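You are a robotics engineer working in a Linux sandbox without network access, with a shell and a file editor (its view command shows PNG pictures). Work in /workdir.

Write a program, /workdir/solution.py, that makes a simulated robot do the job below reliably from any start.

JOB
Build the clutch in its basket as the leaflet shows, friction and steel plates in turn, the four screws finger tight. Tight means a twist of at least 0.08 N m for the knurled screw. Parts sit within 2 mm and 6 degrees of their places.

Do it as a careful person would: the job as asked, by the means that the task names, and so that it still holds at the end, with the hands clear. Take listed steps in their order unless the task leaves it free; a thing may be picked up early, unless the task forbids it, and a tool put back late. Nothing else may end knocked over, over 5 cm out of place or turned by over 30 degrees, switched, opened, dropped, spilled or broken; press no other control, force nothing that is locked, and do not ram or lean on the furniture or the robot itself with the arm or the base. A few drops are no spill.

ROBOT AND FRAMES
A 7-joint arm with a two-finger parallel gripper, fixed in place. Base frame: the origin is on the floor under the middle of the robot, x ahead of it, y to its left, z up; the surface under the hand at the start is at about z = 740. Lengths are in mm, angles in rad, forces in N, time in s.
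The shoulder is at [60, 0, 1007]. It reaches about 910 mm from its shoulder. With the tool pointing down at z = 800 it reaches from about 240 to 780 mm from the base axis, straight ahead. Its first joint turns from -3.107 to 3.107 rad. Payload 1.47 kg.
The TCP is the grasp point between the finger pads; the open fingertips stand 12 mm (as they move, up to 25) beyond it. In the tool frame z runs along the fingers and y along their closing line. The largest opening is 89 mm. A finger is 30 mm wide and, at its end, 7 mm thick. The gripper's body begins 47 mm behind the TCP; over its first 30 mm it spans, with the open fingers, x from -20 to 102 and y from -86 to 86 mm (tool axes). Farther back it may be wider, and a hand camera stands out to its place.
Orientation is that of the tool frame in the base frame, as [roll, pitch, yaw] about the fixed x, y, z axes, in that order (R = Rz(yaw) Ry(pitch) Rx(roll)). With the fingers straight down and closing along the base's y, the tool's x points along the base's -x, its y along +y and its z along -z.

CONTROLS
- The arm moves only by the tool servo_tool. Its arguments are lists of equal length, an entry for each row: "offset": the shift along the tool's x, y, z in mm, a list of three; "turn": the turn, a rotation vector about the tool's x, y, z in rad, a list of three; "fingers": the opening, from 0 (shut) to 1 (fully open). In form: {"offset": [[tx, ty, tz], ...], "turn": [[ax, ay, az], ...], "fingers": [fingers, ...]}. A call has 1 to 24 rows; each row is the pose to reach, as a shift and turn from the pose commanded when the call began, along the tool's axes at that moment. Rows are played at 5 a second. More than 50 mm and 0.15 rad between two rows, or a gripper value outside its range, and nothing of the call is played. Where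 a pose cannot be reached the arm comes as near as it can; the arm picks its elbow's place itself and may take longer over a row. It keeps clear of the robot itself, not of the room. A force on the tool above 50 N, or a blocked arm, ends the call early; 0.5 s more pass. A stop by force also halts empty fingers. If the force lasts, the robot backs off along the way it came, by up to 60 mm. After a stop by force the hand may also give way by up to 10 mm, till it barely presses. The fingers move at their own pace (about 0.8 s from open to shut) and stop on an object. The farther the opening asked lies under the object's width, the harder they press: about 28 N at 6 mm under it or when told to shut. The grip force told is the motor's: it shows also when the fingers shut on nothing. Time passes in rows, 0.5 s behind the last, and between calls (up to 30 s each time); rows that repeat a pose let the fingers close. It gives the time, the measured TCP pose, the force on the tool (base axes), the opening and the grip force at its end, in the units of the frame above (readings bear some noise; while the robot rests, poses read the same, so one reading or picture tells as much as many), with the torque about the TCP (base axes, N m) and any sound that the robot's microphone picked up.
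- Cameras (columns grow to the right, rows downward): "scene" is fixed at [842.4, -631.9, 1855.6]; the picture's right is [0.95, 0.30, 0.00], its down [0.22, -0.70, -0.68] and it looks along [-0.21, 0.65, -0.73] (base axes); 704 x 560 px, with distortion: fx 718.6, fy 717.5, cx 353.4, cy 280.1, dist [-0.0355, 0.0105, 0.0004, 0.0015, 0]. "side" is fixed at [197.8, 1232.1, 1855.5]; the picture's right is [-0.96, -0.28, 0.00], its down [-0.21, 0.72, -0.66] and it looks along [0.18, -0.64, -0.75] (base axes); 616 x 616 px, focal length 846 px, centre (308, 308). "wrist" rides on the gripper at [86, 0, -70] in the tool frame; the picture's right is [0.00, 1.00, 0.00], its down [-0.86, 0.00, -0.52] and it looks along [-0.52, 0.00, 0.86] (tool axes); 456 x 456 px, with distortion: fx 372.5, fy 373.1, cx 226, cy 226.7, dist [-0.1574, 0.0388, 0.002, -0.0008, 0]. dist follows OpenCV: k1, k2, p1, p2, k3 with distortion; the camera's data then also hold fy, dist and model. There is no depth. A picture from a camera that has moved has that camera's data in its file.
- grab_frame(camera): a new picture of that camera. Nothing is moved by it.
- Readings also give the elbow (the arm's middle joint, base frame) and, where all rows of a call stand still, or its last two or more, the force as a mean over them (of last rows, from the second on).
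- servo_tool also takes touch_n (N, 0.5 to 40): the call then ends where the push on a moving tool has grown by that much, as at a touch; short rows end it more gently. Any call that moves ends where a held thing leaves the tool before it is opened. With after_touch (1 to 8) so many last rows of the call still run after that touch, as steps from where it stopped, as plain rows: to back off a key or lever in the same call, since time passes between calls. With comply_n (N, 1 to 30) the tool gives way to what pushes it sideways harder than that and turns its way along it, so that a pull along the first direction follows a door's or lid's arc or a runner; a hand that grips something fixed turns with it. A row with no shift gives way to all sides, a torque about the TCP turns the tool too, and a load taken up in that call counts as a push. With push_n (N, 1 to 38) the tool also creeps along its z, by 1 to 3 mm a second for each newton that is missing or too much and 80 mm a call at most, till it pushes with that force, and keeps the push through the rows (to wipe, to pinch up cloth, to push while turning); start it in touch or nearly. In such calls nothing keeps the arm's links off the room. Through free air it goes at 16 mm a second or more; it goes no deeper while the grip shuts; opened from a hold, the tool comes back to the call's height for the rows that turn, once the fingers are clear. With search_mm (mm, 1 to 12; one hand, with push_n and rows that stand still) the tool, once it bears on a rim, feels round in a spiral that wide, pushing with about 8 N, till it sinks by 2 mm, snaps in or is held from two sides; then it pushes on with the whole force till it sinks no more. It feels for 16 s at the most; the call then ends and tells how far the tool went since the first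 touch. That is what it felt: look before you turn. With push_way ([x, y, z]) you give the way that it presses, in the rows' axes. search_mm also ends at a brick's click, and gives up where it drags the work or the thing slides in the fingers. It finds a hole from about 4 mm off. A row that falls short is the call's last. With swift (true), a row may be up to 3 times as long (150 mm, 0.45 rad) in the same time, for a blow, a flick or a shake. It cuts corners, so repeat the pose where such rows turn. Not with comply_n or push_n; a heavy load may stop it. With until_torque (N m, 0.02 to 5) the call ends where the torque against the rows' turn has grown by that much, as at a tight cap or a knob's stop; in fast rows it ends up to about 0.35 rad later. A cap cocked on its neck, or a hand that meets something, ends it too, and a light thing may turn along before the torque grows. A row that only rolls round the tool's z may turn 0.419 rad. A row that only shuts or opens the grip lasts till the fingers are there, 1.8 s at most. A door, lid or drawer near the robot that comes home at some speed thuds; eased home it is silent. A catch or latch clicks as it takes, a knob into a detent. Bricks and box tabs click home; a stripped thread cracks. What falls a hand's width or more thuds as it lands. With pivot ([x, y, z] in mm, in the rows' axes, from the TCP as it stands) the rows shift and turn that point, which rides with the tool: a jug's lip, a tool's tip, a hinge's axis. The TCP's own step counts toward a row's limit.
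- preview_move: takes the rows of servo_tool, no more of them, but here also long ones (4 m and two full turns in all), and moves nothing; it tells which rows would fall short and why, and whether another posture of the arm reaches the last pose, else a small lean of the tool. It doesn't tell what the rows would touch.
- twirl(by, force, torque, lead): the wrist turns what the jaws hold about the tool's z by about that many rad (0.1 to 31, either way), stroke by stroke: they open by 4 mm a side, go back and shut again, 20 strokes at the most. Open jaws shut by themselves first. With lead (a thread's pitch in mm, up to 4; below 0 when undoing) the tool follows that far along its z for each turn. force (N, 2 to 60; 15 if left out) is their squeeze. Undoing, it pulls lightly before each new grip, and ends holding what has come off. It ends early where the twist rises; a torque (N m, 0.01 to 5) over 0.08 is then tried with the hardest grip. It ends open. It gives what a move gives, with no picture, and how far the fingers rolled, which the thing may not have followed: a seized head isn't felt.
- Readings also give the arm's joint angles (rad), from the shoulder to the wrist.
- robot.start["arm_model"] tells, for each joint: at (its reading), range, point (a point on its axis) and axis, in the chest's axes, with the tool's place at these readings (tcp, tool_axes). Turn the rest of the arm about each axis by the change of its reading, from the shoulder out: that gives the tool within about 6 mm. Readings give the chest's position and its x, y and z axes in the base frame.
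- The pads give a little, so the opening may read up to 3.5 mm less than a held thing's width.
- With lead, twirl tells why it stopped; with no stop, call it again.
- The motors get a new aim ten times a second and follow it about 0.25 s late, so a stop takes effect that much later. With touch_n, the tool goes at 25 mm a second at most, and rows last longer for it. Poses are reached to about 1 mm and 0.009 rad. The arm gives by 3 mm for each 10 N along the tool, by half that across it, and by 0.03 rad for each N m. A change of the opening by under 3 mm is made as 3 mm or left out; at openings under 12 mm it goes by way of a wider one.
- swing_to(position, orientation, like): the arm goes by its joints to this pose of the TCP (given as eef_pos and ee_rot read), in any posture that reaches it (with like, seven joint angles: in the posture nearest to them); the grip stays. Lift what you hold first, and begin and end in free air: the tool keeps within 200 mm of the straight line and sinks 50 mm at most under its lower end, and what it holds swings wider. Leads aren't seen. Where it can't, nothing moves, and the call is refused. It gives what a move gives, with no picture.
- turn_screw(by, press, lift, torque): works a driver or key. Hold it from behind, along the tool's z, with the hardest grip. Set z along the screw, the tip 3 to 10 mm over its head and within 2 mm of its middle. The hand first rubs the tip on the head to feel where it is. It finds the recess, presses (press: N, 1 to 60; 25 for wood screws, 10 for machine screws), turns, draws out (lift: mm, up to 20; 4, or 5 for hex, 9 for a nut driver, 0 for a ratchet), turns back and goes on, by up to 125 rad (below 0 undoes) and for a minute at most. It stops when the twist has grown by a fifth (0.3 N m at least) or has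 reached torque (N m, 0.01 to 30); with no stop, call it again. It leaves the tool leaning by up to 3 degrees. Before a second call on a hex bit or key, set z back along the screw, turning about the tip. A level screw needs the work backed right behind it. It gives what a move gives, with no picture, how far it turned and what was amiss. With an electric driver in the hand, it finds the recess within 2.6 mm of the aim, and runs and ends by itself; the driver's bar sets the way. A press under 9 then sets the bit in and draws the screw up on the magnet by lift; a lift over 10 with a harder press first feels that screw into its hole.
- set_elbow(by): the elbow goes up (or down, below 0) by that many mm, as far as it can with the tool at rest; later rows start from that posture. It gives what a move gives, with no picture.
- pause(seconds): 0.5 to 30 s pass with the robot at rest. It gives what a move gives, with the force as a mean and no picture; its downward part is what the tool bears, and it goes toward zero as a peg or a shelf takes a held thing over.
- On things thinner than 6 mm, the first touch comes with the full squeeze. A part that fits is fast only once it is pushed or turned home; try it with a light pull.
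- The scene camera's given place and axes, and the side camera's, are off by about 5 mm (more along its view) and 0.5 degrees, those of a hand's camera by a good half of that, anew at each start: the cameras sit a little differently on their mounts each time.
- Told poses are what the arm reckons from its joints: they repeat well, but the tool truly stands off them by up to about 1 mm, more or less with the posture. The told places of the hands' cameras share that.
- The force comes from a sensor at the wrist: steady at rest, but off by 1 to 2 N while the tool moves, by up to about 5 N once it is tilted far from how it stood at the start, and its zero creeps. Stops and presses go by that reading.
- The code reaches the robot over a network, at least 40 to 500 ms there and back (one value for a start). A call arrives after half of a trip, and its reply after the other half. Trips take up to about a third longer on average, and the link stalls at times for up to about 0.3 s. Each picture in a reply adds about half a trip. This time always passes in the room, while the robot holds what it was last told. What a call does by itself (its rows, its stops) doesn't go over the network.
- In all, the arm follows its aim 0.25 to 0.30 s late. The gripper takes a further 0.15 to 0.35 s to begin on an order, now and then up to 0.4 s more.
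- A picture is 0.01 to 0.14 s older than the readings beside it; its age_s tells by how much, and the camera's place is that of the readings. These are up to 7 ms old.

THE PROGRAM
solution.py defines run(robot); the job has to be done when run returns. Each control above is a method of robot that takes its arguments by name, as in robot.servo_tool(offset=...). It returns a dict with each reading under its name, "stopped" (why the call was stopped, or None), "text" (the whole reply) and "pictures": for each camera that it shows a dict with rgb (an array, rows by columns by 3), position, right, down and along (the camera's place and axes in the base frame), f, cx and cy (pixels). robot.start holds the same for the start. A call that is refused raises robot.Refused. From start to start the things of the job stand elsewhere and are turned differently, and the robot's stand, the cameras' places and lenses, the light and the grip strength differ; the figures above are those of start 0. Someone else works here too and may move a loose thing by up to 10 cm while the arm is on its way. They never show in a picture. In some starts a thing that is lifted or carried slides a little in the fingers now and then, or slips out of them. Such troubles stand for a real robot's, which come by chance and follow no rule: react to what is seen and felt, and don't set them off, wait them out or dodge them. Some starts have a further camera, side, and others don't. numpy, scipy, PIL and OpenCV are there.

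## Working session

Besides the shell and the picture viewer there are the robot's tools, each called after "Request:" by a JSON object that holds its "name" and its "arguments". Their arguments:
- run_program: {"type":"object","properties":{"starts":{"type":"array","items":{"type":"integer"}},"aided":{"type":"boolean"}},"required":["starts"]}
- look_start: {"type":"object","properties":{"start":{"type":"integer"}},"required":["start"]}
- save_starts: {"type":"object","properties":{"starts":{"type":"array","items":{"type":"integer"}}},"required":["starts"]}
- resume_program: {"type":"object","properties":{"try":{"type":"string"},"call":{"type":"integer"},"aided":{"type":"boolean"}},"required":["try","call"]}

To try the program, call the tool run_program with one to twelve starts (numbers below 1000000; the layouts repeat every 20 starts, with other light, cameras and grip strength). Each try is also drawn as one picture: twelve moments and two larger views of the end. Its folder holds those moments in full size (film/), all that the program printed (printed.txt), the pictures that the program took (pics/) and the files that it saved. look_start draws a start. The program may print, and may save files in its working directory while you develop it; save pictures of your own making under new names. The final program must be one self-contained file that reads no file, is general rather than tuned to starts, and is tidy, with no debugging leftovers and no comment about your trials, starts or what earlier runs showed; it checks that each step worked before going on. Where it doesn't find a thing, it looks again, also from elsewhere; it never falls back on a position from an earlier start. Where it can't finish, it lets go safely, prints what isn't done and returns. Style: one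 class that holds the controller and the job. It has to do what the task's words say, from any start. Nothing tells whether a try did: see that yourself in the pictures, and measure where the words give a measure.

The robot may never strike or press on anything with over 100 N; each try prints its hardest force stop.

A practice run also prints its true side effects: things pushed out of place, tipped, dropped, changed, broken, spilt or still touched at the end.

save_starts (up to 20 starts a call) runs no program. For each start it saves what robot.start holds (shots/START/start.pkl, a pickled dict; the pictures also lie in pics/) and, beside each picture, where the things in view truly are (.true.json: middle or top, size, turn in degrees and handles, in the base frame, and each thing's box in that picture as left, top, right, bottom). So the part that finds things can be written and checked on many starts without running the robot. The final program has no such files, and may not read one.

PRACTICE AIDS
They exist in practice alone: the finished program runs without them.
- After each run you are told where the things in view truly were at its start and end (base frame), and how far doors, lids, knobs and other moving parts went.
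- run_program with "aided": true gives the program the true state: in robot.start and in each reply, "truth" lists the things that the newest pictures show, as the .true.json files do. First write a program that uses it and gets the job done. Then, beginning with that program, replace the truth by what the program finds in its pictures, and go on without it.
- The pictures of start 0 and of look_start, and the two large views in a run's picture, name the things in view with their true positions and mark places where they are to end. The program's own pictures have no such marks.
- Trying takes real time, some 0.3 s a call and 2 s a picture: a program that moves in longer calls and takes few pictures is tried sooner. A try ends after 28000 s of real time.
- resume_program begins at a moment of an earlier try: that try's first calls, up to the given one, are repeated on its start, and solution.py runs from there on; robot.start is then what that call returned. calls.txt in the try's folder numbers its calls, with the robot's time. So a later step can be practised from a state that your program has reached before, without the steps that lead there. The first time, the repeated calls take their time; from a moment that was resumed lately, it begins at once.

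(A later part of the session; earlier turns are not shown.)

```bash
cd /workdir; sed -n 1,400p src/i_job.py
```

```text
# ---------------------------------------------------------------- the job

TABLE = 740.0
ORDER = (["washer", "hub"] + ["friction plate", "steel plate"] * 3
         + ["friction plate", "pin", "bearing", "pressure plate"] + ["spring"] * 4 + ["screw"] * 4)
# The height of each part's seat above the table, how far above it the part may be let go,
# and how well its edges and its colour have to show there.
SEATS = {"washer": (45, 14, 0.55, 0.3), "hub": (48, 8, 0.5, 0.4), "friction plate": (52, 27, 0.36, 0.12),
         "steel plate": (52, 27, 0.33, 0.6), "pin": (72, 9, 0.45, 0), "bearing": (68, 22, 0.42, 0.5),
         "pressure plate": (57, 12, 0.55, 0.5), "spring": (74, 17, 0.57, 0), "screw": (95, 0.1, 0.6, 0)}
PLATES = ("friction plate", "steel plate")
SCREW_HOME = 89.5
PITCH = 1.0
TIGHT = 0.14
# The edges by which a rod is known once it is built in.
CROWNS = {"pin": np.vstack([arc(4.8, 23, 20), arc(11, -4, 28)]),
          "spring": np.vstack([arc(8.3, 14.5, 28), arc(6.2, 14.5, 20)]),
          "screw": np.vstack([arc(7.7, 10.5, 36), arc(2.3, 10.5, 10)])}


class ClutchBuilder:
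    """Finds the parts with the wrist camera and builds them in, one by one, checking each."""

    def __init__(self, robot):
        self.robot, self.arm, self.held = robot, arm_from(robot.start), None
        self.note(robot.start)
        self.opening = self.gap
        self.mount, self.grey, self.table = np.zeros(6), None, TABLE
        self.basket = self.facing = self.leaflet = self.overview = self.terrain = None
        self.blocks, self.loose, self.built, self.shunned, self.surveys, self.tight = [], [], [], [], 0, 0
        self.grips = {name: flat_grips(name) if name in FLAT else rod_grips(name) for name in SEATS}

    # ------------------------------------------------------------ moving

    def note(self, reply):
        """Takes in a reply; tells whether the call ran to its end."""
        self.reply, self.gap = reply, reply["finger_gap"]
        self.place, self.joints = np.array(reply["eef_pos"], float), np.array(reply["joint angles"], float)
        self.axes = Rotation.from_euler("xyz", reply["ee_rot"]).as_matrix()
        if reply["stopped"] and self.held:
            self.held.stops.append(self.place + self.axes @ self.held.place)
        return not reply["stopped"]

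    def play(self, offsets, turns, **options):
        fingers = [float(np.clip(self.opening / FULL_GAP, 0, 1))] * len(offsets)
        return self.note(self.robot.servo_tool(offset=np.asarray(offsets, float).tolist(), fingers=fingers,
                                               turn=np.asarray(turns, float).tolist(), **options))

    def move(self, place, axes=None, step=40, **options):
        """Moves the tool in a straight line."""
        axes = self.axes if axes is None else axes
        offset, turn = self.axes.T @ (place - self.place), turn_between(self.axes, axes)
        count = min(int(max(np.linalg.norm(offset) / step, np.linalg.norm(turn) / 0.12)) + 1, 23)
        shares = np.minimum(np.arange(1, count + 2) / count, 1)[:, None]
        return self.play(shares * offset, shares * turn, **options)

    def align(self, place, axes):
        """Moves to a pose in free air and corrects what the arm missed."""
        for _ in range(3):
            self.move(place, axes)
            if np.linalg.norm((self.place - place) * [1, 1, 0.3]) < 0.35:
                break

    def grip(self, opening):
        self.opening = opening
        self.play(np.zeros((2, 3)), np.zeros((2, 3)))

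    def creep(self, place, axes, step):
        """Moves on until the tool is there or truly touches something."""
        free = self.reply["wrist_force"][2]
        for _ in range(3):
            if self.move(place, axes, step, touch_n=4):
                return True
            if self.place[2] - place[2] < 1 or self.reply["wrist_force"][2] - free > 1.5:
                break
        return False

    def lower(self, place, axes, first):
        """Goes straight down to a pose, with care from first mm above it; tells how far it fell short."""
        if self.place[2] > place[2] + first + 8:
            self.align(np.r_[place[:2], self.place[2]], axes)
            self.creep(place + first * UP, axes, 6)
        if not self.reply["stopped"]:
            self.align(np.r_[place[:2], self.place[2]], axes)
            self.creep(place, axes, 2)
        return self.place[2] - place[2]

    def clearance(self, places, axes):
        """For each pose, the room under the hand and what it holds."""
        hand = hand_points(self.gap)
        points = [hand.close[::9], hand.sparse[::2]] + (part_solids(self.held) if self.held else [])
        return -sinking(self.terrain.wide, self.terrain.chart, np.vstack(points), np.array(places), np.array(axes))

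    def above(self, place, axes, least=0):
        """A place straight above, clear of everything around as far as the arm reaches."""
        lift = max(least, 14 - self.clearance([place], [axes])[0])
        while lift > 25 and posture(self.arm, place + lift * UP, axes) is None:
            lift = max(lift - 8, 25)
        return place + lift * UP

    def rise(self, least=0):
        place = self.above(self.place, self.axes, least)
        if place[2] > self.place[2] + 3:
            self.move(place, step=25)

    def stop_at(self, place, axes):
        joints = posture(self.arm, place, axes)
        return None if joints is None else Thing(place=place, axes=axes, joints=joints)

    def stop_with(self, joints):
        place, axes = forward(self.arm, joints)[:2]
        return Thing(place=place, axes=axes, joints=joints)

    def is_clear(self, start, end):
        poses = [forward(self.arm, start.joints + share * (end.joints - start.joints))[:2]
                 for share in np.linspace(0, 1, 8 + int(14 * abs(end.joints - start.joints).max()))]
        room = self.clearance(*zip(*poses))
        return room.min() > min(8, room[0] - 1.5, room[-1] - 1.5)

    def stops_over(self, end):
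        """Stops above another one that have a clear way to it, the nearest first."""
        inward = heading(bearing(end.place))
        stops = [self.stop_at(end.place - min(back, max(reach(end.place) - 380, 0)) * inward + up * UP, end.axes)
                 for back, up in ((0, 50), (50, 50), (0, 110), (100, 100), (100, 180), (170, 180))]
        stops += [self.stop_with(end.joints - raised * np.eye(7)[1]) for raised in (0.15, 0.3, 0.45)]
        stops = [stop for stop in stops if stop and self.is_clear(end, stop)]
        return sorted(stops, key=lambda stop: np.linalg.norm(stop.place - end.place))

    def route_to(self, goal):
        """The stops of the most direct clear way to a goal; none if there is no such way."""
        here = Thing(place=self.place, axes=self.axes, joints=self.joints)
        if self.is_clear(here, goal):
            return [goal]
        starts, ends = [here] + self.stops_over(here), [goal] + self.stops_over(goal)
        for i, j in sorted(np.ndindex(len(starts), len(ends)), key=sum)[1:]:
            if self.is_clear(starts[i], ends[j]):
                return [starts[i]] * (i > 0) + [ends[j]] * (j > 0) + [goal]
        return []

    def steer(self, stop):
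        """Follows the joints' way to a stop in small steps of the tool."""
        count = int(abs(stop.joints - self.joints).sum() / 0.11) + 1
        steps = [self.stop_with(joints) for joints in np.linspace(self.joints, stop.joints, count + 1)[1:]]
        for rows in np.array_split(steps, count // 18 + 1):
            if not self.play([self.axes.T @ (row.place - self.place) for row in [*rows, rows[-1]]],
                             [turn_between(self.axes, row.axes) for row in [*rows, rows[-1]]]):
                return False
        log('   steered', count, self.place - stop.place, self.joints - stop.joints)  #D
        return self.move(stop.place, stop.axes)

    def swing(self, stop):
        """Swings by the joints, in halves where the tool would stray far from the straight line."""
        middle = self.stop_with((self.joints + stop.joints) / 2)
        if (np.linalg.norm(middle.place - (self.place + stop.place) / 2) > 110
                or middle.place[2] < min(self.place[2], stop.place[2]) - 25):
            return self.swing(middle) and self.swing(stop)
        try:
            return self.note(self.robot.swing_to(position=stop.place.tolist(), orientation=angles_of(stop.axes),
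                                                 like=stop.joints.tolist()))
        except self.robot.Refused:
            if not self.held: log('REFUSED', self.place, stop.place)  #D
            return bool(self.held) and self.steer(stop)

    def travel(self, place, axes):
        """Swings to a pose in free air by a clear way; tells whether it got there."""
        goal = self.stop_at(place, axes)
        if goal is None:
            return False
        self.rise()
        route = self.route_to(goal)
        if not route: log('NO ROUTE', self.place, place)  #D
        return bool(route) and all(self.swing(stop) for stop in route)

    # ------------------------------------------------------------ looking

    def look(self):
        self.note(self.robot.pause(seconds=0.5))
        picture = self.robot.grab_frame(camera="wrist")["pictures"]["wrist"]
        view = make_view(picture, self.place, self.gap, self.mount)
        if self.grey is None:
            self.grey = table_grey(view)
        paint(view, self.grey)
        keep_view(self, view)  #D
        return view

    def told(self, view, place, axes):
        """A tool pose, measured in the newest view, as the arm's own readings have it."""
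        turn = self.axes @ view.tool.T
        return self.place + turn @ (place - view.place), turn @ axes

    def look_down(self, point, height, yaw):
        """A picture straight down from a height above the table, as near over a point as the arm gets."""
        axes = tool_axes(yaw, rad(31.2))
        for inward in range(0, 200, 30):
            place = np.r_[point[:2], self.table + height] - inward * heading(bearing(point)) - axes @ CAMERA_AT
            if posture(self.arm, place, axes) is not None:
                return self.look() if self.travel(place, axes) else None
        return None

    def study(self, point, count, distance=105):
        """Close pictures of a point from several sides, as little hidden as can be."""
        options = []
        for yaw in bearing(point) + rad(np.arange(-150, 151, 30)):
            for tilt in (-0.25, 0, 0.3, 0.6, 0.9, 1.15):
                axes = tool_axes(yaw, tilt)
                places = point - np.array([[distance], [distance + 35], [distance + 80]]) * axes[:, 2]
                for place in places[self.clearance(places, [axes] * 3) > 14][:1]:
                    eye = place + axes @ CAMERA_AT
                    slant = np.arccos(unit(eye - point)[2])
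                    merit = (-2 * hidden_share(self.terrain, point, eye) - np.linalg.norm(eye - point) / 150
                             - 1.5 * max(0.42 - slant, slant - 0.7, 0) - 0.1 * abs(tilt)
                             - 0.08 * abs(wrap(yaw - yaw_and_tilt(self.axes)[0])))
                    options.append(Thing(place=place, axes=axes, sight=unit(eye - point), merit=merit,
                                         yaw=yaw - bearing(point)))
        chosen = []
        while options and len(chosen) < count:
            spread = lambda option: min([0.7] + [np.linalg.norm(option.sight - other.sight) for other in chosen])
            options.sort(key=lambda option: option.merit + 2.5 * spread(option))
            best = options.pop()
            if posture(self.arm, best.place, best.axes) is not None:
                chosen.append(best)
        chosen.sort(key=lambda option: option.yaw, reverse=bool(self.joints[6] < 0))
        return [self.look() for option in chosen if self.travel(option.place, option.axes)]

    def study_basket(self, point, count, distance=105):
        views = [self.register(view) for view in self.study(np.r_[point[:2], self.table + 85], count, distance)]
        if not views:
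            raise RuntimeError("the camera cannot be brought over the basket")
        return views

    def register(self, view):
        """Corrects a view's place by the basket and the large parts in it."""
        outlines = [carried(np.vstack([WALL, BASE]), self.basket.place, self.basket.axes)]
        for part in self.built:
            if part.name in ("hub", "pressure plate"):
                outlines.append(carried(POST_TOPS if part.name == "hub" else FLAT[part.name].outline,
                                        part.place, part.axes))
        outline, centre = np.vstack(outlines), self.basket.place + 76 * UP
        shown = mask_out(view, [np.vstack(part_solids(self.in_hand(view)))] if self.held else [])
        sight = rays(view, project(view, centre) + best_shift(shown, outline, 9))
        fits = [fit_outline([shown], moved(outline, -centre), first, np.eye(3), lean=1e4, height=0.5, spin=50,
                            stages=(4, 2, 1.5)) for first in (centre, view.eye + np.linalg.norm(centre - view.eye) * sight)]
        fit = max(fits, key=lambda fit: fit.match - 0.01 * np.linalg.norm(fit.place - centre))
        log('   reg', fit.place - centre, round(np.degrees(turn_between(np.eye(3), fit.axes)[2]), 2), round(fit.match, 2))  #D
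        if fit.match > 0.2:
            view.place, view.tool = centre + fit.axes.T @ (view.place - fit.place), fit.axes.T @ view.tool
            set_mount(view, self.mount)
        return view

    # ------------------------------------------------------------ the bench

    def map_out(self, without=None):
        """Draws up what stands on the table."""
        wall = Thing(place=(self.basket.place + 170 * heading(self.facing))[:2], yaw=self.facing)
        solids = basket_solids(self.basket) + leaflet_solids(self.leaflet or wall, self.table)
        solids += sum(map(block_solids, self.blocks), [])
        solids += sum((part_solids(part) for part in self.loose + self.built if part is not without), [])
        self.terrain = make_terrain(self.basket.place, self.table, solids)

    def find_basket(self):
        """Finds the basket from high up, then measures it and the camera's mount from close by."""
        scene = self.robot.start["pictures"]["scene"]
        eye, along = np.array(scene["position"]), np.array(scene["along"])
        middle = eye + along * (TABLE - eye[2]) / along[2]
        self.terrain = make_terrain(middle, TABLE + 85, [])
        for yaw in bearing(middle) + np.array([0, 0.45, -0.45]):
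            self.overview = self.look_down(SHOULDER + (reach(middle) + 40) * heading(yaw), 550, yaw)
            for place in spot_basket(self.overview, TABLE) if self.overview else []:
                views = []
                for side, distance, tilt in ((0, 120, 0.6), (-1.75, 100, 0), (0, 130, 0), (1.75, 100, 0)):
                    for more in (0, 0.25, 0.5):
                        axes = tool_axes(bearing(place) + side * (1 - more), tilt + more)
                        if self.travel(place + 50 * UP - (distance + 40 * more) * axes[:, 2], axes):
                            views.append(self.look())
                            break
                if len(views) < 3:
                    continue
                pose, mount, quality = calibrate(views + [self.overview], place)
                log('basket', pose, mount, round(quality, 2))  #D
                if quality > 0.6:
                    self.basket, self.mount, self.table = Thing(place=pose[:3], axes=about_z(pose[3])), mount, pose[2]
                    self.facing = bearing(pose) + wrap(pose[3] - bearing(pose), np.pi / 2)
                    return self.map_out()
        raise RuntimeError("the basket was not found")

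    def feel_height(self):
        """Touches the top of the shaft, so that the heights in pictures agree with the fingertips."""
        axes = tool_axes(bearing(self.basket.place), 0)
        place = self.basket.place + (65 + tip_length(3)) * UP
        if self.travel(place + 50 * UP, axes):
            self.grip(3)
            place, axes = self.told(self.look(), place, axes)
            self.lower(place - 4 * UP, axes, 12)
            self.move(self.place - UP)
            error = self.place[2] - place[2]
            log('touch', round(error, 2), self.reply['wrist_force'])  #D
            if abs(error) < 3:
                self.mount[2] -= error
                self.table = self.basket.place[2] = self.table + error
            self.rise(45)
            self.grip(FULL_GAP)

    def on_bench(self, chart):
        """Where in a chart a loose thing may lie: not off the table's front edge, nor under the leaflet."""
        points, ahead = chart_points(chart), heading(self.facing)[:2]
        corners = [posed([slab(*block.half, 0)], block)[0][:, :2] @ ahead for block in self.blocks]
        front = np.min(corners) if corners else self.basket.place[:2] @ ahead - 300
        allowed = (points @ ahead > front - 50) & (np.linalg.norm(points - SHOULDER[:2], axis=2) < 920)
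        if self.leaflet:
            offsets = (points - self.leaflet.place) @ about_z(self.leaflet.yaw)[:2, :2]
            allowed &= (offsets[..., 0] < 0) | (abs(offsets[..., 1]) > 215)
        return allowed

    def missing(self, *names):
        return sum(ORDER.count(name) - sum(part.name == name for part in self.built + self.loose) for name in names)

    def survey(self):
        """Looks over the whole bench, each time from other places than before."""
        rows, turn = [((-150, 50), 0), ((-230, -60, 110), 0.4), ((-200, -20, 150), -0.4)][self.surveys % 3]
        across = np.arange(-360, 361, 180) if self.surveys % 3 == 0 else np.arange(-450, 451, 180)
        self.surveys += 1
        views = [self.look_down(self.basket.place + about_z(self.facing) @ [depth, side * (-1) ** (row + 1), 0],
                                360, self.facing + turn) for row, depth in enumerate(rows) for side in across]
        views = [view for view in views if view]
        self.blocks = max(find_blocks(views, self.basket.place, self.facing), self.blocks, key=len)
        self.leaflet = self.leaflet or find_leaflet(views + [self.overview], self.basket.place, self.facing)
        log('survey', len(views), len(self.blocks), self.leaflet)  #D
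        self.search(views, make_chart(self.basket.place, 600, 1.25))

    def look_about(self, place):
        """Looks for what is missing around a place."""
        log('look about', place)  #D
        views = [self.look_down(place + 70 * heading(self.facing + side), 330, self.facing + wrap(side, np.pi))
                 for side in (-1.2, 0, 1.2, np.pi)]
        self.search([view for view in views if view], make_chart(place, 230, 1.25))

    def search(self, views, chart):
        """Adds to the list of loose parts the missing ones that these pictures show."""
        if not views:
            return
        allowed = self.on_bench(chart) & (np.linalg.norm(chart_points(chart) - self.basket.place[:2], axis=2) > 64)
        for name, kind in FLAT.items():
            for feet in ([kind.foot], {0, 6, 12, 20} - {kind.foot}):
                if self.missing(name) > 0:
                    found = find_flat(views, name, chart, [self.table + foot for foot in feet], kind.count, allowed)
                    self.loose += [part for part in found if not self.is_taken(part)][:self.missing(name)]
        washers = sum((part_solids(part) for part in self.loose if part.name == "washer"), [])
        views = [blank_out(view, washers) for view in views]
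        lumps = [lump for colour in ("steel", "brass") for lump in spot_rods(views, chart, self.table, colour, allowed)
                 if not self.is_taken(lump)]
        log('  flat', [(p.name[:5], round(float(p.match), 2)) for p in self.loose if p.name in FLAT], '\n  lumps', [(p.name[0], *p.place.round().astype(int), round(p.match, 2)) for p in lumps])  #D
        self.loose += [lump for lump in lumps if lump.match > 0.8]
        for lump in lumps:
            self.strike(lump)
            if self.missing(*(name for name, kind in ROD.items() if kind.colour == lump.name)) > 0:
                self.measure(lump)
        self.map_out()

    def is_taken(self, find):
        """Whether a find is just a part that is already known."""
        for part in self.loose:
            distance = np.linalg.norm((part.place - find.place)[:2])
            if distance < (45 if part.name in ("hub", "pressure plate") and find.name not in FLAT else 11):
                return True
        return False

    def strike(self, part):
        self.loose = [other for other in self.loose if other is not part]

    def measure(self, rough):
        """Replaces a loose part, or a lump that may be one, by what close pictures show there."""
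        self.strike(rough)
        self.map_out()
        if rough.name in FLAT:
            views = self.study(rough.place + FLAT[rough.name].rim[0] * UP, 2, 120)
            found = views and find_flat(views, rough.name, make_chart(rough.place, 100, 1.0), [rough.place[2]], 1)
            part = found and found[0]
        else:
            names = [name for name, kind in ROD.items() if rough.name in (name, kind.colour)]
            views = self.study(rough.place, 3)
            part = views and fit_rod(views, names, rough.place, self.table)
        if part: log_part(self, 'fit', part)  #D
        if not part or part.match < 0.4:
            return None
        part.failures = getattr(rough, "failures", 0)
        self.loose = [other for other in self.loose if np.linalg.norm(other.place - part.place) > 8] + [part]
        return part

    def look_inside(self, name):
        """Looks for a part that lies in or on the basket."""
        views = self.study_basket(self.basket.place, 3, 130)
        chart = make_chart(self.basket.place, 130, 1.0)
        if name in FLAT:
            self.loose += find_flat(views, name, chart, self.table + np.arange(45, 100, 5), 1)
            log('look inside', [(p.place, p.match) for p in self.loose if p.name == name])  #D
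            return
        known = sum((part_solids(part) for part in self.built if part.name in ROD), [])
        inside = np.linalg.norm(chart_points(chart) - self.basket.place[:2], axis=2) < 66
```

```bash
cd /workdir; sed -n 400,760p src/i_job.py; cat dev/hook.py; cat dev/sim.py
```

```text
        inside = np.linalg.norm(chart_points(chart) - self.basket.place[:2], axis=2) < 66
        views = [blank_out(view, known) for view in views]
        for lump in spot_rods(views, chart, self.table + 62, ROD[name].colour, inside)[:3]:
            log('look inside', lump.place, lump.match)  #D
            if self.missing(name) > 0:
                self.measure(Thing(name=name, place=lump.place))

    def locate(self, name):
        """The next part of a kind, measured from close by."""
        for _ in range(7):
            rough = min((part for part in self.loose if part.name == name), default=None,
                        key=lambda part: (getattr(part, "failures", 0), -part.match))
            if rough is None:
                self.survey()
            elif part := self.measure(rough):
                return part
            else:
                self.look_about(rough.place)
            if self.missing(name) > 0 and (rough is None or np.linalg.norm(rough.place - self.basket.place) < 170):
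                self.look_inside(name)
        raise RuntimeError(f"no {name} was found")

    # ------------------------------------------------------------ handling

    def seat_for(self, name):
        """Where the next part of a kind belongs."""
        height, slack = SEATS[name][:2]
        hub = next((part for part in self.built if part.name == "hub"), self.basket)
        guide = self.basket if name == "friction plate" else hub
        axes, place = about_z(np.arctan2(guide.axes[1, 0], guide.axes[0, 0])), guide.place
        if name in PLATES:
            stack = sum(FLAT[part.name].height for part in self.built if part.name in PLATES)
            height, slack = height + stack, slack - stack
        elif name in ("pin", "bearing"):
            place = self.basket.place
        elif name in ("spring", "screw"):
            posts = [place + 27 * axes @ heading(rad(45 + 90 * k)) for k in range(4)]
            place = max((post for post in posts if not any(
                part.name == name and np.linalg.norm((part.place - post)[:2]) < 10 for part in self.built)), key=reach)
        seat = Thing(name=name, place=np.r_[place[:2], self.table + height], axes=axes, slack=slack, cost=0, final=True)
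        seat.poses = like_poses(seat)
        return seat

    def rests_for(self, part):
        """Poses on a free patch of the table in which a rod can be laid down for a new grip."""
        if part.name not in ROD:
            return []
        chart = self.terrain.chart
        offsets = (chart_points(chart) - self.basket.place[:2]) @ about_z(self.facing)[:2, :2]
        free = (self.terrain.heights[0] < self.table + 1) & self.on_bench(chart) & (offsets[..., 0] < 0)
        room = np.minimum(cv2.distanceTransform(free.astype(np.uint8), cv2.DIST_L2, 5), 60)
        spot = peaks_of(room - 0.1 * np.linalg.norm(offsets - [-150, 0], axis=2), chart, -1e3, 50, 1)[0][0]
        rests = []
        on_end = {"spring": [(90, 1.5)], "screw": [(-90, 3.5)]}.get(part.name, [])
        for rise, cost in [(0, 1.5), (-10, 1.7), (-20, 2)] + on_end:
            axis = np.cos(rad(rise)) * heading(0) + np.sin(rad(rise)) * UP
            poses = like_poses(Thing(name=part.name, axes=rod_axes(axis)))
            if abs(rise) < 90:
                poses = np.vstack([about_z(bearing(spot) + rad(side * yaw)) @ poses
                                   for yaw in (75, 100, 125, 150) for side in (1, -1)])
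            rests.append(Thing(place=np.r_[spot, self.table + underside(ROD[part.name], axis)], poses=poses,
                               slack=1.0, cost=cost, final=False))
        return rests

    def in_hand(self, view):
        return Thing(name=self.held.name, place=view.place + view.tool @ self.held.place, axes=view.tool @ self.held.axes)

    def plan(self, part, goals, leeway=0.0):
        """The best move of a part; the fingertips may meet what lies beside it that much early."""
        self.map_out(without=part)
        scene = Thing(arm=self.arm, terrain=self.terrain, shunned=self.shunned, unreached=set(), leeway=leeway)
        return plan_move(scene, part, self.grips[part.name], goals)

    def pick(self, part, plan):
        """Takes a part, after a last look at it from above the grip."""
        grip, place, axes = plan.grip, plan.pick.place, plan.pick.axes
        others = self.terrain
        self.map_out()
        if not self.travel(self.above(place, axes, 50), axes):
            return False
        self.grip(grip.free)
        view = self.look()
        if part.name in FLAT or hidden_share(others, part.place, view.eye) < 0.3:
            seen = refit_level(view, part)
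            log('   last look', seen.place - part.place, round(float(seen.match), 2))  #D
            if seen.match < 0.3 or np.linalg.norm(seen.place - part.place) > 3:
                return False
            place = place + seen.place - part.place
        place, axes = self.told(view, place, axes)
        short = self.lower(place, axes, 12)
        there = short < plan.pick.lift + (2.8 if grip.inside else 1.5)
        if there:
            self.grip(grip.hold)
        log('   picked', round(short, 1), self.gap, round(grip.width, 1), self.reply['wrist_force'], self.reply['grasp_force'], (self.reply['stopped'] or '')[:60])  #D
        if not there or not grip.inside and not -3.5 < self.gap - grip.width < 1.5:
            self.grip(grip.free)
            self.rise(30)
            return False
        self.held = Thing(name=part.name, place=-grip.axes.T @ grip.place - short * axes[2], axes=grip.axes.T,
                          grip=grip, stops=[], source=Thing(place=self.place, axes=self.axes))
        self.strike(part)
        self.map_out()
        points = np.vstack(part_solids(part)) - self.basket.place
        under_gear = 70.5 - np.hypot(*points[points[:, 2] < 32, :2].T).min(initial=99)
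        if under_gear > 0:
            self.move(self.place + 2 * UP + under_gear * unit((part.place - self.basket.place) * [1, 1, 0]), step=3)
        self.move(self.place + 8 * UP, step=4)
        self.rise(17)
        return True

    def check_hold(self, view):
        """Measures how the part sits in the fingers; tells whether it is still there."""
        held = self.held
        found = refit_held(view, self.in_hand(view), [-UP, -view.tool @ held.source.axes[2]])
        log('   hold', view.tool.T @ (found.place - view.place) - held.place, np.degrees(turn_between(np.eye(3), view.tool.T @ found.axes @ held.axes.T)).round(1), round(float(found.match), 2), self.gap); log_part(self, '   held', found)  #D
        if found.match > 0.35:
            held.place, held.axes = view.tool.T @ (found.place - view.place), view.tool.T @ found.axes
        return found.match > 0.42 if held.grip.inside else self.gap > held.grip.width - 3.5

    def recover(self):
        """Looks for a part that has left the fingers, first where the arm noticed it."""
        held = self.held
        last = (held.stops or [held.source.place])[0]
        log('   LOST at', last)  #D
        if held.grip.inside:
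            self.put_back()
            self.loose.pop()
        self.held = None
        self.grip(held.grip.free)
        self.look_about(last)
        if self.missing(held.name) > 0:
            self.look_inside(held.name)

    def put(self, plan):
        """Carries the held part to its goal and lets it go there; tells whether it got that far."""
        goal, put = plan.goal, plan.put
        arrived = self.travel(self.above(put.place + put.lift * UP, put.axes, 12), put.axes)
        for attempt in range(3):
            view = self.look()
            if not self.check_hold(view):
                self.recover()
                return False
            if not arrived:
                self.put_back()
                return False
            if goal.final:
                self.register(view)
            axes = put.pose @ self.held.axes.T
            depth = put.lift + 0.3 if put.lift or not (self.held.name == "screw" or not goal.final) else -1.0
            place, axes = self.told(view, goal.place + depth * UP - axes @ self.held.place, axes)
            hover = self.place[2]
            short = self.lower(place, axes, 10)
            log('   put', round(short, 1), self.place - place, self.reply['wrist_force'], (self.reply['stopped'] or '')[:60])  #D
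            if short > 2.5 and goal.final and not plan.grip.inside:
                self.play(np.zeros((2, 3)), np.zeros((2, 3)), push_n=8, search_mm=3, push_way=(-self.axes[2]).tolist())
                short = self.place[2] - place[2]
                log('   searched', round(short, 1), self.place - place, self.reply['stopped'])  #D
            if short < 2.5 or attempt == 2 and (plan.grip.inside or not goal.final):
                self.let_go()
                return True
            self.move(np.r_[self.place[:2], hover], step=10)
        self.put_back()
        return False

    def put_back(self):
        """Sets the held part down where it was taken, or else on what lies under it."""
        source = self.held.source
        if self.travel(self.above(source.place, source.axes, 20), source.axes):
            self.lower(source.place, source.axes, 10)
        else:
            self.creep(np.r_[self.place[:2], self.table], self.axes, 6)
        self.let_go()

    def let_go(self):
        part, grip = self.in_hand(Thing(place=self.place, tool=self.axes)), self.held.grip
        self.held, part.match = None, 0.5
        self.grip(grip.release)
        self.loose.append(part)
        self.map_out()
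        self.move(self.place + 8 * UP, step=4)
        self.rise(10)

    def carry(self, part, plan):
        """Carries out a plan; a pose that fails is shunned from then on."""
        log_plan(plan)  #D
        if not self.pick(part, plan):
            self.shunned.append(plan.pick)
        elif not self.put(plan):
            self.shunned.append(plan.put)
        else:
            return True
        return False

    def make_room(self, part):
        """Moves away the nearest rod that keeps the fingers from a part."""
        distance = lambda other: np.linalg.norm((other.place - part.place)[:2])
        for rough in sorted((other for other in self.loose if other.name in ROD and other is not part), key=distance):
            if distance(rough) > 70:
                return
            other = self.measure(rough)
            plan = other and self.plan(other, self.rests_for(other))
            if plan and self.carry(other, plan):
                return

    def inspect(self, seat):
        """The part at a seat, if close pictures show it there."""
        name, (edges, colour) = seat.name, SEATS[seat.name][2:]
        views = self.study_basket(seat.place, 2)
        fit = fit_outline(views, FLAT[name].outline if name in FLAT else CROWNS[name], seat.place, seat.axes, height=0.1)
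        offset, shown = fit.place - seat.place, colour_share(views, FLAT[name], fit.place) if name in FLAT else 1
        good = fit.match > edges and shown > colour and np.linalg.norm(offset[:2]) < 1.8 and -2.5 < offset[2] < 1.4
        log('   inspect' if good else '   NOT SEATED', offset, round(float(fit.match), 2), round(float(shown), 2)); log_part(self, '   seat', Thing(name=name, **vars(fit)))  #D
        return Thing(name=name, place=np.r_[fit.place[:2], seat.place[2]], axes=fit.axes) if good else None

    def settle(self, seat):
        """Nudges a plate that hangs on the hub or the basket's wall, so that its teeth drop in."""
        for side in (0.8, -0.8):
            axes = tool_axes(bearing(seat.place) + side, 0)
            place = np.r_[seat.place[:2], self.table + 73.5 + tip_length(86)]
            if self.travel(place + 45 * UP, axes):
                self.grip(86)
                place, axes = self.told(self.register(self.look()), place, axes)
                if self.lower(place, axes, 12) > 0.5:
                    rolls = np.array([1, 2, 1, 0, -1, -2, -1, 0])[:, None] * [0, 0, 0.05]
                    self.play(np.zeros((8, 3)) + [0, 0, 0.7], rolls, touch_n=10)
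                self.rise(40)

    def install(self, name):
        """Builds in the next part of a kind, by way of the table where one grip cannot do it."""
        doubts, self.shunned = 0, []
        for attempt in range(20):
            checkpoint(self, name)  #D
            part, seat = self.locate(name), self.seat_for(name)
            part.failures += 1
            if doubts > 1 or np.linalg.norm((part.place - seat.place) * ([0.3, 0.3, 0] if name in PLATES else 1)) > 3:
                doubts, leeway = 0, np.clip(0.6 * (attempt - 1), 0, 2.4)
                plan = self.plan(part, [seat], leeway) or self.plan(part, self.rests_for(part), leeway)
                if not plan:
                    log('   NO PLAN')  #D
                    if part.failures > 1:
                        self.make_room(part)
                    continue
                if not self.carry(part, plan):
                    continue
                part = self.loose[-1]
                part.failures = -1
                if not plan.goal.final:
                    self.shunned.append(plan.put)
                    continue
            built = self.inspect(seat)
            if not built and name in PLATES:
                self.settle(seat)
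                built = self.inspect(seat)
            if built:
                self.strike(part)
                self.built.append(built)
                self.map_out()
                return built
            doubts += 1
        raise RuntimeError(f"the {name} could not be built in")

    # ------------------------------------------------------------ the screws

    def reach_screw(self, screw, yaw, tips):
        """Brings the open fingers down around a screw's head, their tips that high; gives the stop reached."""
        axes = tool_axes(yaw, 0)
        place = np.r_[screw.place[:2], self.table + tips + tip_length(16)]
        if not self.travel(self.above(place, axes, 30), axes):
            return None
        self.grip(24)
        place, axes = self.told(self.register(self.look()), place, axes)
        short = self.lower(place, axes, 10)
        log('   at screw', round(short, 1))  #D
        return Thing(place=place, axes=axes, joints=self.joints) if short < 1.5 else None

    def roll(self, angle, opening, **options):
        """Sets the fingers, then rolls the hand about its axis and follows the thread."""
        count = int(abs(angle) / 0.41) + 1
        angles = np.r_[0, 0, np.arange(1, count + 1) / count][:, None] * [0, 0, angle]
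        self.opening = opening
        return self.play(angles * PITCH / (2 * np.pi), angles, **options)

    def stroke(self, start, angle):
        """Turns the screw between the fingers and takes the open hand back; tells whether it ran freely."""
        free = self.roll(angle, 11, until_torque=0.08)
        self.roll(start.joints[6] - self.joints[6], 24)
        self.move(start.place, start.axes)
        return free

    def run_down(self, screw):
        """Spins a screw most of the way in, in long strokes that pass over the pin."""
        if start := self.reach_screw(screw, bearing(screw.place) + 2.75, 97.5):
            for k in range(5):
                if not self.stroke(start, 5.5):
                    break
            log('   ran down', k, self.place)  #D
        self.rise(20)

    def tighten(self, screw):
        """Turns a screw on in short strokes beside the pin; tells whether the twist was reached."""
        outward = screw.place - self.basket.place
        yaw = bearing(screw.place) + wrap(np.arctan2(outward[1], outward[0]) - bearing(screw.place), np.pi)
        reached = False
        if start := self.reach_screw(screw, yaw + 0.6, 92.5):
            for k in range(40):
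                if not self.stroke(start, 1.2):
                    self.note(self.robot.twirl(by=1.0, force=30, torque=TIGHT, lead=PITCH))
                    reached = "rose to the torque" in (self.reply["stopped"] or "")
                    log('   twirl', k, reached, self.reply['text'][self.reply['text'].find('fingers rolled'):][:34].replace('\n', ' '), self.place - start.place)  #D
                    self.grip(24)
                    if reached:
                        break
                    self.move(start.place, start.axes)
        self.rise(20)
        return reached

    def fasten(self, screw):
        """Turns a screw in until it is both home and tight."""
        home = Thing(name="screw", place=np.r_[screw.place[:2], self.table + SCREW_HOME], axes=screw.axes)
        checkpoint(self, 'fasten')  #D
        self.run_down(screw)
        for _ in range(4):
            if self.tighten(screw) and self.inspect(home):
                screw.place, self.tight = home.place, self.tight + 1
                return self.map_out()
        raise RuntimeError("a screw could not be made tight")

    # ------------------------------------------------------------ the whole

    def build(self):
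        if not self.basket:  #D
         self.find_basket()  #D1
         self.feel_height()  #D1
         self.survey()  #D1
         if self.missing(*SEATS):  #D1
             self.survey()  #D1
        if self.built and self.built[-1].name == 'screw' and self.built[-1].place[2] > self.table + 92: self.fasten(self.built[-1])  #D
        for name in ORDER[len(self.built):]:
            part = self.install(name)
            if name == "screw":
                self.fasten(part)

    def run(self):
        try:
            self.build()
            print("The clutch is built and its four screws are tight.")
        except (RuntimeError, self.robot.Refused) as trouble:
            print(f"Not finished: {trouble}. Not built in: {', '.join(ORDER[len(self.built):]) or 'nothing'}. "
                  f"Screws not tight: {4 - self.tight}.")
            if self.held:
                self.put_back()
        if self.terrain:
            self.rise(80)


def run(robot):
    ClutchBuilder(robot).run()

import pickle as _pk, time as _time, base64 as _b64, zlib as _zl, os as _os, traceback as _tb
np.set_printoptions(precision=2,suppress=True,linewidth=250,legacy='1.25' if int(np.__version__[0])>1 else False)
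DEV=Thing(calls=0,truth=[],views={},t0=_time.time(),clock=0,lines=[],points={})
class Proxy:
    def __init__(s,r): s.r=r; s.start=r.start; s.Refused=r.Refused
    def __getattr__(s,n):
        def f(**k):
            DEV.calls+=1; o=getattr(s.r,n)(**k)
            if VERBOSE and n!='grab_frame': log('      >',n[:5],len(k.get('offset',[])),np.round(k['offset'][-1],1) if 'offset' in k else '',o['eef_pos'],o['wrist_force'],o['finger_gap'],(o['stopped'] or '')[:50])
            DEV.clock=o.get('clock',DEV.clock)
            if n=='grab_frame': DEV.truth=o.get('truth') or []
            elif o.get('stopped') and not any(w in o['stopped'] for w in('changed by as much','rose to the torque','torque against')): log('!',n,o['stopped'][:160])
            for l in o.get('text','').split('\n'):
                if l.startswith(('sound','heard')): log('!',l[:100])
            return o
        return f
def log(*a):
    DEV.lines.append(' '.join(['%4d'%DEV.calls]+[str(x) for x in a]))
    open('log.txt','a').write(DEV.lines[-1]+'\n')
def keep_view(b,v):
    import inspect
    DEV.views[DEV.calls]=dict(new=1,gap=b.gap,mount=b.mount,grey=b.grey,held=b.held,who=[f.function for f in inspect.stack(0)[2:6]],truth=DEV.truth,told=b.place,built=len(b.built))
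TN={'washer':'thrust washer','hub':'clutch hub','pin':'push pin','bearing':'thrust bearing','spring':'clutch spring','screw':'knurled screw'}
def log_part(b,tag,p):
    c=p.place+(p.axes[:,2]*FLAT[p.name].height/2 if p.name in FLAT else 0); T=[t for t in DEV.truth if t['name']==TN.get(p.name,p.name) and np.linalg.norm(np.array(t['centre'])-c)<40]
    t=min(T,key=lambda t:np.linalg.norm(np.array(t['centre'])-c)) if T else None
    if t or not tag.startswith(' '): log(tag,p.name,c.round(1),p.axes[:,2].round(2),round(float(p.match),2),('| true-est %s tilt %s'%((np.array(t['centre'])-c).round(1),t['tilt']) if t else ''))
def log_plan(p):
    if p is None: return log('   NO PLAN')
    f=lambda q:'yaw %d tilt %d lift %.1f m %.2f'%(np.degrees(wrap(yaw_and_tilt(q.axes)[0]-bearing(q.place))),round(np.degrees(yaw_and_tilt(q.axes)[1])),q.lift,q.merit)
    log('   plan','final' if p.goal.final else 'REST','grip %.2f w%.1f'%(p.grip.merit,p.grip.width),(-p.grip.axes.T@p.grip.place).round(1),'| pick',f(p.pick),'| put',f(p.put))
KEEP='shunned tight arm opening mount grey table basket facing leaflet held blocks loose built surveys'.split()
def checkpoint(b,name):
    log('==',name,len(b.built),'clock %d real %d'%(DEV.clock,_time.time()-DEV.t0))
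    DEV.points[DEV.calls]=_pk.dumps({k:getattr(b,k) for k in KEEP}); dump()
    if STOP_AT and len(b.built)>=STOP_AT: raise RuntimeError('dev stop')
def dump(): _pk.dump(dict(views=DEV.views,points=DEV.points),open('dev.pkl','wb'))
def dev_touch(b):
    if not TOUCH: return
    axes=tool_axes(bearing(b.basket.place),0); p=b.basket.place+(65+tip_length(3))*UP
    b.travel(p+45*UP,axes); b.grip(3); v=b.register(b.look()); q,a=b.told(v,p,axes); b.align(q+5*UP,a); f0=b.reply['wrist_force'][2]
    for k in np.arange(2,-4,-.7):
        b.move(q+k*UP,a); f=b.reply['wrist_force'][2]-f0; log('touch',round(k,1),(b.place-q).round(1),round(f,1),b.gap)
        if f>5: break
    b.move(q+45*UP); b.grip(88.8)
def run(robot):
    b=ClutchBuilder.__new__(ClutchBuilder); r=Proxy(robot)
    if STATE:
        S=_pk.loads(_zl.decompress(_b64.b64decode(STATE))); af=arm_from
        globals()['arm_from']=lambda s:S['arm']; b.__init__(r); vars(b).update(S); DEV.calls=CALL0; b.map_out(); b.overview=b.look() if b.leaflet is None else None
    else: b.__init__(r)
    try: b.run()
    except Exception: print(_tb.format_exc()[-900:])
    dump(); print('calls',DEV.calls,'clock',DEV.clock,'real',round(_time.time()-DEV.t0),'built',len(b.built),'surveys',b.surveys)
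exec(open('/workdir/dev/lab.py').read())
def log(*a): print(*a)
def log_plan(p):
    if p is None: return log('   NO PLAN')
    f=lambda q:'yaw %d tilt %d lift %.1f m %.2f'%(np.degrees(wrap(yaw_and_tilt(q.axes)[0]-bearing(q.place))),round(np.degrees(yaw_and_tilt(q.axes)[1])),q.lift,q.merit)
    log('   plan','final' if p.goal.final else 'REST','grip %.2f w%.1f'%(p.grip.merit,p.grip.width),(-p.grip.axes.T@p.grip.place).round(1),'| pick',f(p.pick),'| put',f(p.put))
def log_part(*a): pass
GR={}
def builder(S):
    b=ClutchBuilder.__new__(ClutchBuilder); vars(b).update(vars(S)); b.gap=88.8; b.shunned=[]
    if not GR: GR.update({name: flat_grips(name) if name in FLAT else rod_grips(name) for name in SEATS})
    b.grips=GR; b.map_out(); return b
```

```bash
cd /workdir; cat dev/lab.py; cat dev/att.py; cat dev/ed.py; ls runs | tail -12
```

```text
import glob,pickle,time,sys,os
exec(''.join(open(f).read() for f in sorted(glob.glob('/workdir/src/*.py'))))
np.set_printoptions(precision=2,suppress=True,linewidth=170)
E0=np.array([0.4,1.95,1.21,-0.53,0.06,8.98])
def tile(out,nc,name='o',sc=1):
    out=[np.clip(o if o.ndim==3 else np.dstack([o*255]*3),0,255).astype(np.uint8) for o in out]
    h=max(o.shape[0] for o in out); w=max(o.shape[1] for o in out); out=[np.pad(o,((0,h-o.shape[0]),(0,w-o.shape[1]),(0,0))) for o in out]
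    while len(out)%nc: out.append(out[0]*0)
    im=np.vstack([np.hstack(out[i:i+nc]) for i in range(0,len(out),nc)])[...,::-1]
    cv2.imwrite('/workdir/v/%s.png'%name,im if sc==1 else cv2.resize(im,None,fx=sc,fy=sc,interpolation=cv2.INTER_AREA if sc<1 else cv2.INTER_CUBIC))
def pk(f): return pickle.load(open(f,'rb'))
def crop(v,X,mm=60,px=180,im=None,pts=None,cols=None):
    im=v.rgb if im is None else im; u=project(v,X); s=px/(mm*v.pinhole[0,0]/((X-v.eye)@v.axes[:,2]))
    M=np.array([[s,0,px/2-s*u[0]],[0,s,px/2-s*u[1]]]); o=cv2.warpAffine(im.astype(np.float32),M,(px,px),flags=cv2.INTER_CUBIC)
    o=np.clip(o if o.ndim==3 else np.dstack([o*255]*3),0,255).astype(np.uint8).copy()
    if pts is not None:
        for q in project(v,pts)@M[:,:2].T+M[:,2]: cv2.circle(o,(int(q[0]*8),int(q[1]*8)),5,(0,255,0),-1,cv2.LINE_AA,3)
    return o
def label(o,t): cv2.putText(o,t,(2,11),0,.4,(255,255,255),1,cv2.LINE_AA); return o
def pfit(views,mod,x,ks=(3,2,2,1.5,1.5),quiet=False):
    names=list(x); v=np.array([x[k] for k in names],float); v0=v.copy()
    for k in ks:
        hits=[edge_hits(c,mod(Thing(**dict(zip(names,v)))),k) for c in views]
        res=lambda v:np.r_[edge_misses(views,mod(Thing(**dict(zip(names,v)))),hits),(v-v0)*.03]
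        v=least_squares(res,v,loss='cauchy',f_scale=.4,max_nfev=8).x
    x=dict(zip(names,v)); r=res(v)
    if not quiet: print({k:round(float(a),2) for k,a in x.items()},'med',np.median(np.abs(r[r!=0])).round(2))
    return Thing(**x)
def old(f): P=pk('/workdir/runs/'+f+'.pkl'); return make_view(P,P.get('gap',88.8),E0)
def load(s,cache=True):
    f=sorted(glob.glob(f'/workdir/runs/*_start{s}/all.pkl'))[-1]; D=Thing(**pk(f)); mk=lambda k,m:make_view(D.pics[k],D.pics[k]['gap'],m)
    if cache and os.path.exists(f+'.cal'): D.basket,D.mount,D.q,D.grey=pk(f+'.cal')
    else:
        o=mk('over',np.zeros(6)); D.grey=table_grey(o); paint(o,D.grey)
        D.basket,D.mount,D.q=calibrate([mk(k,np.zeros(6)) for k in D.pics if k.startswith('cal')],spot_basket(o,740)[0]); pickle.dump((D.basket,D.mount,D.q,D.grey),open(f+'.cal','wb'))
    class L(dict):
        def __missing__(s,k): v=mk(k,D.mount); paint(v,D.grey); s[k]=v; return v
    D.v=L(); D.grid=[D.v[k] for k in D.pics if k.startswith('grid')]; D.table=D.basket[2]
    return D

def rodcrop(v,r,mm=56,px=150):
    e,w,_,_=rod_in_view(ROD[r.name],v,r.place[None],r.axis[None]); o=crop(v,r.place,mm,px,im=np.sqrt(v.rgb/255)*270)
    u=project(v,r.place); s=px/(mm*v.pinhole[0,0]/((r.place-v.eye)@v.axes[:,2]))
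    for q in (project(v,e[0,w[0]>.05,:3])-u)*s+px/2: cv2.circle(o,(int(q[0]*8),int(q[1]*8)),4,(0,255,0),-1,cv2.LINE_8,3)
    return o
def taxis(t):
    y,k=rad(t['yaw']-90),rad(t['tilt']); return np.sin(k)*heading(y)+np.cos(k)*UP

import json
from PIL import Image
class Run:
    def __init__(s,name):
        s.dir=glob.glob('/workdir/runs/'+name+'*')[0]; D=pk(s.dir+'/dev.pkl'); s.meta=D['views']; s.points=D['points']; s.files=dict(zip(sorted(s.meta,reverse=True),sorted([f[:-5] for f in glob.glob(s.dir+'/pics/*_wrist.json')],key=lambda f:-int(f.split('/')[-1].split('_')[0]))))
    def pic(s,n):
        f=s.files[n]; return dict(json.load(open(f+'.json')),rgb=np.array(Image.open(f+'.png').convert('RGB')))
    def view(s,n,mount=None):
        m=s.meta[n]; p=s.pic(n); l,_,r=np.linalg.svd(np.column_stack([p['right'],p['down'],p['along']])); v=make_view(p,m['told'] if m.get('new') else np.array(p['position'])-l@r@CAMERA_AXES.T@CAMERA_AT,m['gap'],m['mount'] if mount is None else mount); paint(v,m['grey']); v.n=n; return v
    def state(s,n=None):
        k=max(c for c in s.points if n is None or c<=n); return Thing(**pickle.loads(s.points[k]))
    def by(s,who): return [n for n,m in s.meta.items() if who in m['who']]
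"""att.py RUN... : one line per attempt; only odd ones unless A=1; F=first call"""
import sys,re,os,glob
def nums(l,k=0): return [float(x) for x in re.findall(r'\[([^\]]*)\]',l)[k].replace(',',' ').split()]
for r in sys.argv[1:]:
  for d in sorted(glob.glob('/workdir/runs/'+r+'*')):
    print('##',d.split('/')[-1]); rows=[]; cur=None
    for l in open(d+'/log.txt'):
        w=l.split()
        if len(w)<2 or not w[0].isdigit(): continue
        k=w[1]
        if k=='==': cur=dict(n=int(w[0]),t=[w[0],w[2][:6]],odd=False,ok=False); rows.append(cur); continue
        if cur is None: continue
        t=cur['t']; odd=True
        if k=='fit':
            p,a=nums(l),nums(l,1); m=float(l.split('|')[0].split()[-1]); s='%s(%d %d %d a%.1f m%.2f)'%('' if w[2][:3]==t[1][:3] else w[2],*p,a[2],m); odd=m<.4
            if 'true-est' in l and max(map(abs,nums(l,2)))>2.6: s+='TRUE%s'%nums(l,2)
        elif k=='plan':
            m=re.search(r'grip (\S+) w(\S+).*pick yaw (\S+) tilt (\S+) lift (\S+).*put yaw (\S+) tilt (\S+) lift (\S+)',l).groups(); s='%s g%s w%s %s/%s%s>%s/%s'%(w[2][0],m[0],m[1],m[2],m[3],'^'+m[4] if float(m[4]) else '',m[5],m[6]); odd=False
            if w[2]=='REST': cur['ok']=True
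        elif k=='last':
            p=nums(l); e=(p[0]**2+p[1]**2)**.5; odd=e>2 or float(w[-1])<.3; s='LL%.1f/%s'%(e,w[-1]) if odd else ''
        elif k=='picked':
            odd=float(w[2])>1.5 or abs(float(w[3])-float(w[4]))>1.5 and float(w[4])<70; s='pk%s/%s'%(w[2],w[3]) if odd else ''
        elif k=='hold':
            p,a=nums(l),nums(l,1); e=sum(x*x for x in p)**.5; odd=e>2.5 or max(map(abs,a))>4; s='hold%s r%d m%s g%s'%([round(x) for x in p],max(map(abs,a)),w[-2],w[-1]) if odd else ''
        elif k=='put': odd=float(w[2])>2.5; s='put'+w[2] if odd else ''
        elif k=='searched': s='srch'+w[2]
        elif k=='inspect': s='OK%s'%w[-2]; odd=False; cur['ok']=True
        elif k=='NOT': s='NOTSEAT%s/%s/%s'%([round(x,1) for x in nums(l)],w[-2],w[-1])
        elif k=='NO': s='NO'+w[2]
        elif k=='REFUSED': s='REF'; odd=False
        elif k=='LOST': s='LOST'
        elif k=='!':
            if 'sank' in l or 'torque grew' in l: continue
            s='!'+('left' if 'left the tool' in l else ' '.join(w[2:14]))
        elif k=='look': s='look_'+w[2]
        elif k=='survey': s='SURVEY'
        elif k=='ran': s='ran'+w[3]; odd=w[3]!='4'
        elif k=='twirl': s='tw%s%s'%(w[2],w[3][0]); odd=w[3]!='True'
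        elif k=='at': s='at'+w[3]; odd=float(w[3])>1
        elif k=='steered': s='steer'; odd=False
        else: continue
        if s: t.append(s)
        cur['odd']|=odd
    for c in rows:
        if c['n']>=int(os.environ.get('F',0)) and c['n']<=int(os.environ.get('T',9999)) and (c['odd'] or not c['ok'] or os.environ.get('A')): print(' '.join(c['t'])[:int(os.environ.get('W',230))])

def sub(f,a,b,n=1):
    s=open('/workdir/src/'+f).read(); assert s.count(a)>=1,(f,a); assert n==0 or s.count(a)==n,(f,a,s.count(a)); open('/workdir/src/'+f,'w').write(s.replace(a,b))
def between(f,a,b,new):
    s=open('/workdir/src/'+f).read(); i=s.index(a); j=s.index(b,i) if b else len(s); open('/workdir/src/'+f,'w').write(s[:i]+new+s[j:])
J='i_job.py'
028_start43
028_start44
029_start44
030_start44
031_start23
031_start43
032_start29
032_start30
032_start31
032_start32
032_start33
032_start34
```

```bash
cd /workdir; grep -n "screw" runs/032_start32*/log.txt | head -60
```

```text
11: 122 fit screw [521.5 502.6 750.3] [ 0.  0. -1.] 0.76 
12: 132 fit screw [746.5 419.6 750.3] [ 0.  0. -1.] 0.76 
13: 141 fit screw [765.3 350.1 748.2] [ 0.94  0.34 -0.05] 0.59 
14: 150 fit screw [505.6 180.7 768.2] [ 0.  0. -1.] 0.72 
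226: 797 == screw 16 clock 1192 real 1368
227: 806 fit screw [746.6 419.5 751.3] [ 0.  0. -1.] 0.77 
233: 830 == screw 16 clock 1252 real 1423
234: 839 fit screw [409.4 252.4 748. ] [-0.99 -0.1  -0.05] 0.62 
246: 889    at screw -0.2
249: 915    at screw -0.1
255: 955 == screw 17 clock 1487 real 2002
256: 965 fit screw [521.4 502.1 750.7] [ 0.  0. -1.] 0.77 
262: 990 == screw 17 clock 1555 real 2080
263: 999 fit screw [410.  253.4 748.1] [-0.99 -0.1  -0.05] 0.62 
276:1055    at screw -0.2
279:1081    at screw 0.0
285:1117 == screw 18 clock 1804 real 2710
286:1126 fit screw [506.1 180.5 767.4] [-0.16  0.01 -0.99] 0.72 
290:1140 == screw 18 clock 1849 real 2756
291:1152 fit screw [765.6 350.  748.4] [ 0.94  0.34 -0.05] 0.62 
297:1174 == screw 18 clock 1900 real 2808
298:1183 fit screw [410.9 255.8 748. ] [-0.4   0.91 -0.05] 0.59 
310:1227    at screw -0.5
313:1252    at screw 0.2
319:1290 == screw 19 clock 2124 real 3397
320:1300 fit screw [503.2 182.8 767.4] [ 0.23  0.   -0.97] 0.73 
324:1313 == screw 19 clock 2163 real 3437
325:1322 fit screw [505.  184.7 767.2] [ 0.12  0.14 -0.98] 0.52 
329:1333 == screw 19 clock 2203 real 3478
330:1344 fit screw [505.5 185.3 768.4] [ 0.  0. -1.] 0.72 
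334:1358 == screw 19 clock 2249 real 3522
335:1367 fit screw [505.9 185.6 767.3] [-0.13 -0.21 -0.97] 0.72 
339:1382 == screw 19 clock 2291 real 3563
340:1391 fit screw [504.5 185.3 767.5] [ 0.18 -0.13 -0.97] 0.59 
344:1404 == screw 19 clock 2330 real 3602
345:1413 fit screw [511.6 185.1 767.3] [-0.13 -0.05 -0.99] 0.73 
349:1427 == screw 19 clock 2372 real 3647
350:1436 fit screw [508.7 177.8 767. ] [ 0.02  0.14 -0.99] 0.57 
354:1449 == screw 19 clock 2410 real 3687
355:1458 fit screw [509.7 179.  767.5] [-0.13 -0.2  -0.97] 0.73 
359:1470 == screw 19 clock 2449 real 3727
360:1479 fit screw [504.5 178.9 767.3] [ 0.21 -0.01 -0.98] 0.72 
364:1494 == screw 19 clock 2491 real 3772
365:1503 fit screw [505.3 177.  768.6] [ 0.  0. -1.] 0.67 
369:1515 == screw 19 clock 2530 real 3811
370:1524 fit screw [506.4 177.4 767.2] [-0.14 -0.07 -0.99] 0.73 
374:1539 == screw 19 clock 2573 real 3857
375:1548 fit screw [498.6 187.2 767.4] [-0.26  0.16 -0.95] 0.52 
379:1562 == screw 19 clock 2615 real 3898
380:1571 fit screw [498.  197.4 767.6] [ 0.   -0.2  -0.98] 0.72 
384:1585 == screw 19 clock 2661 real 3946
385:1596 fit screw [499.6 190.9 768.5] [ 0.  0. -1.] 0.7 
389:1612 == screw 19 clock 2714 real 3989
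390:1621 fit screw [499.5 190.5 768.4] [ 0.  0. -1.] 0.71 
394:1634 == screw 19 clock 2762 real 4029
395:1643 fit screw [499.8 191.1 767.5] [-0.22  0.07 -0.97] 0.71 
399:1658 == screw 19 clock 2804 real 4068
400:1667 fit screw [492.9 182.5 767. ] [-0.16 -0.22 -0.96] 0.71 
404:1684 == screw 19 clock 2850 real 4105
405:1697 fit screw [499.3 170.5 768. ] [ 0.14 -0.26 -0.96] 0.69 
```

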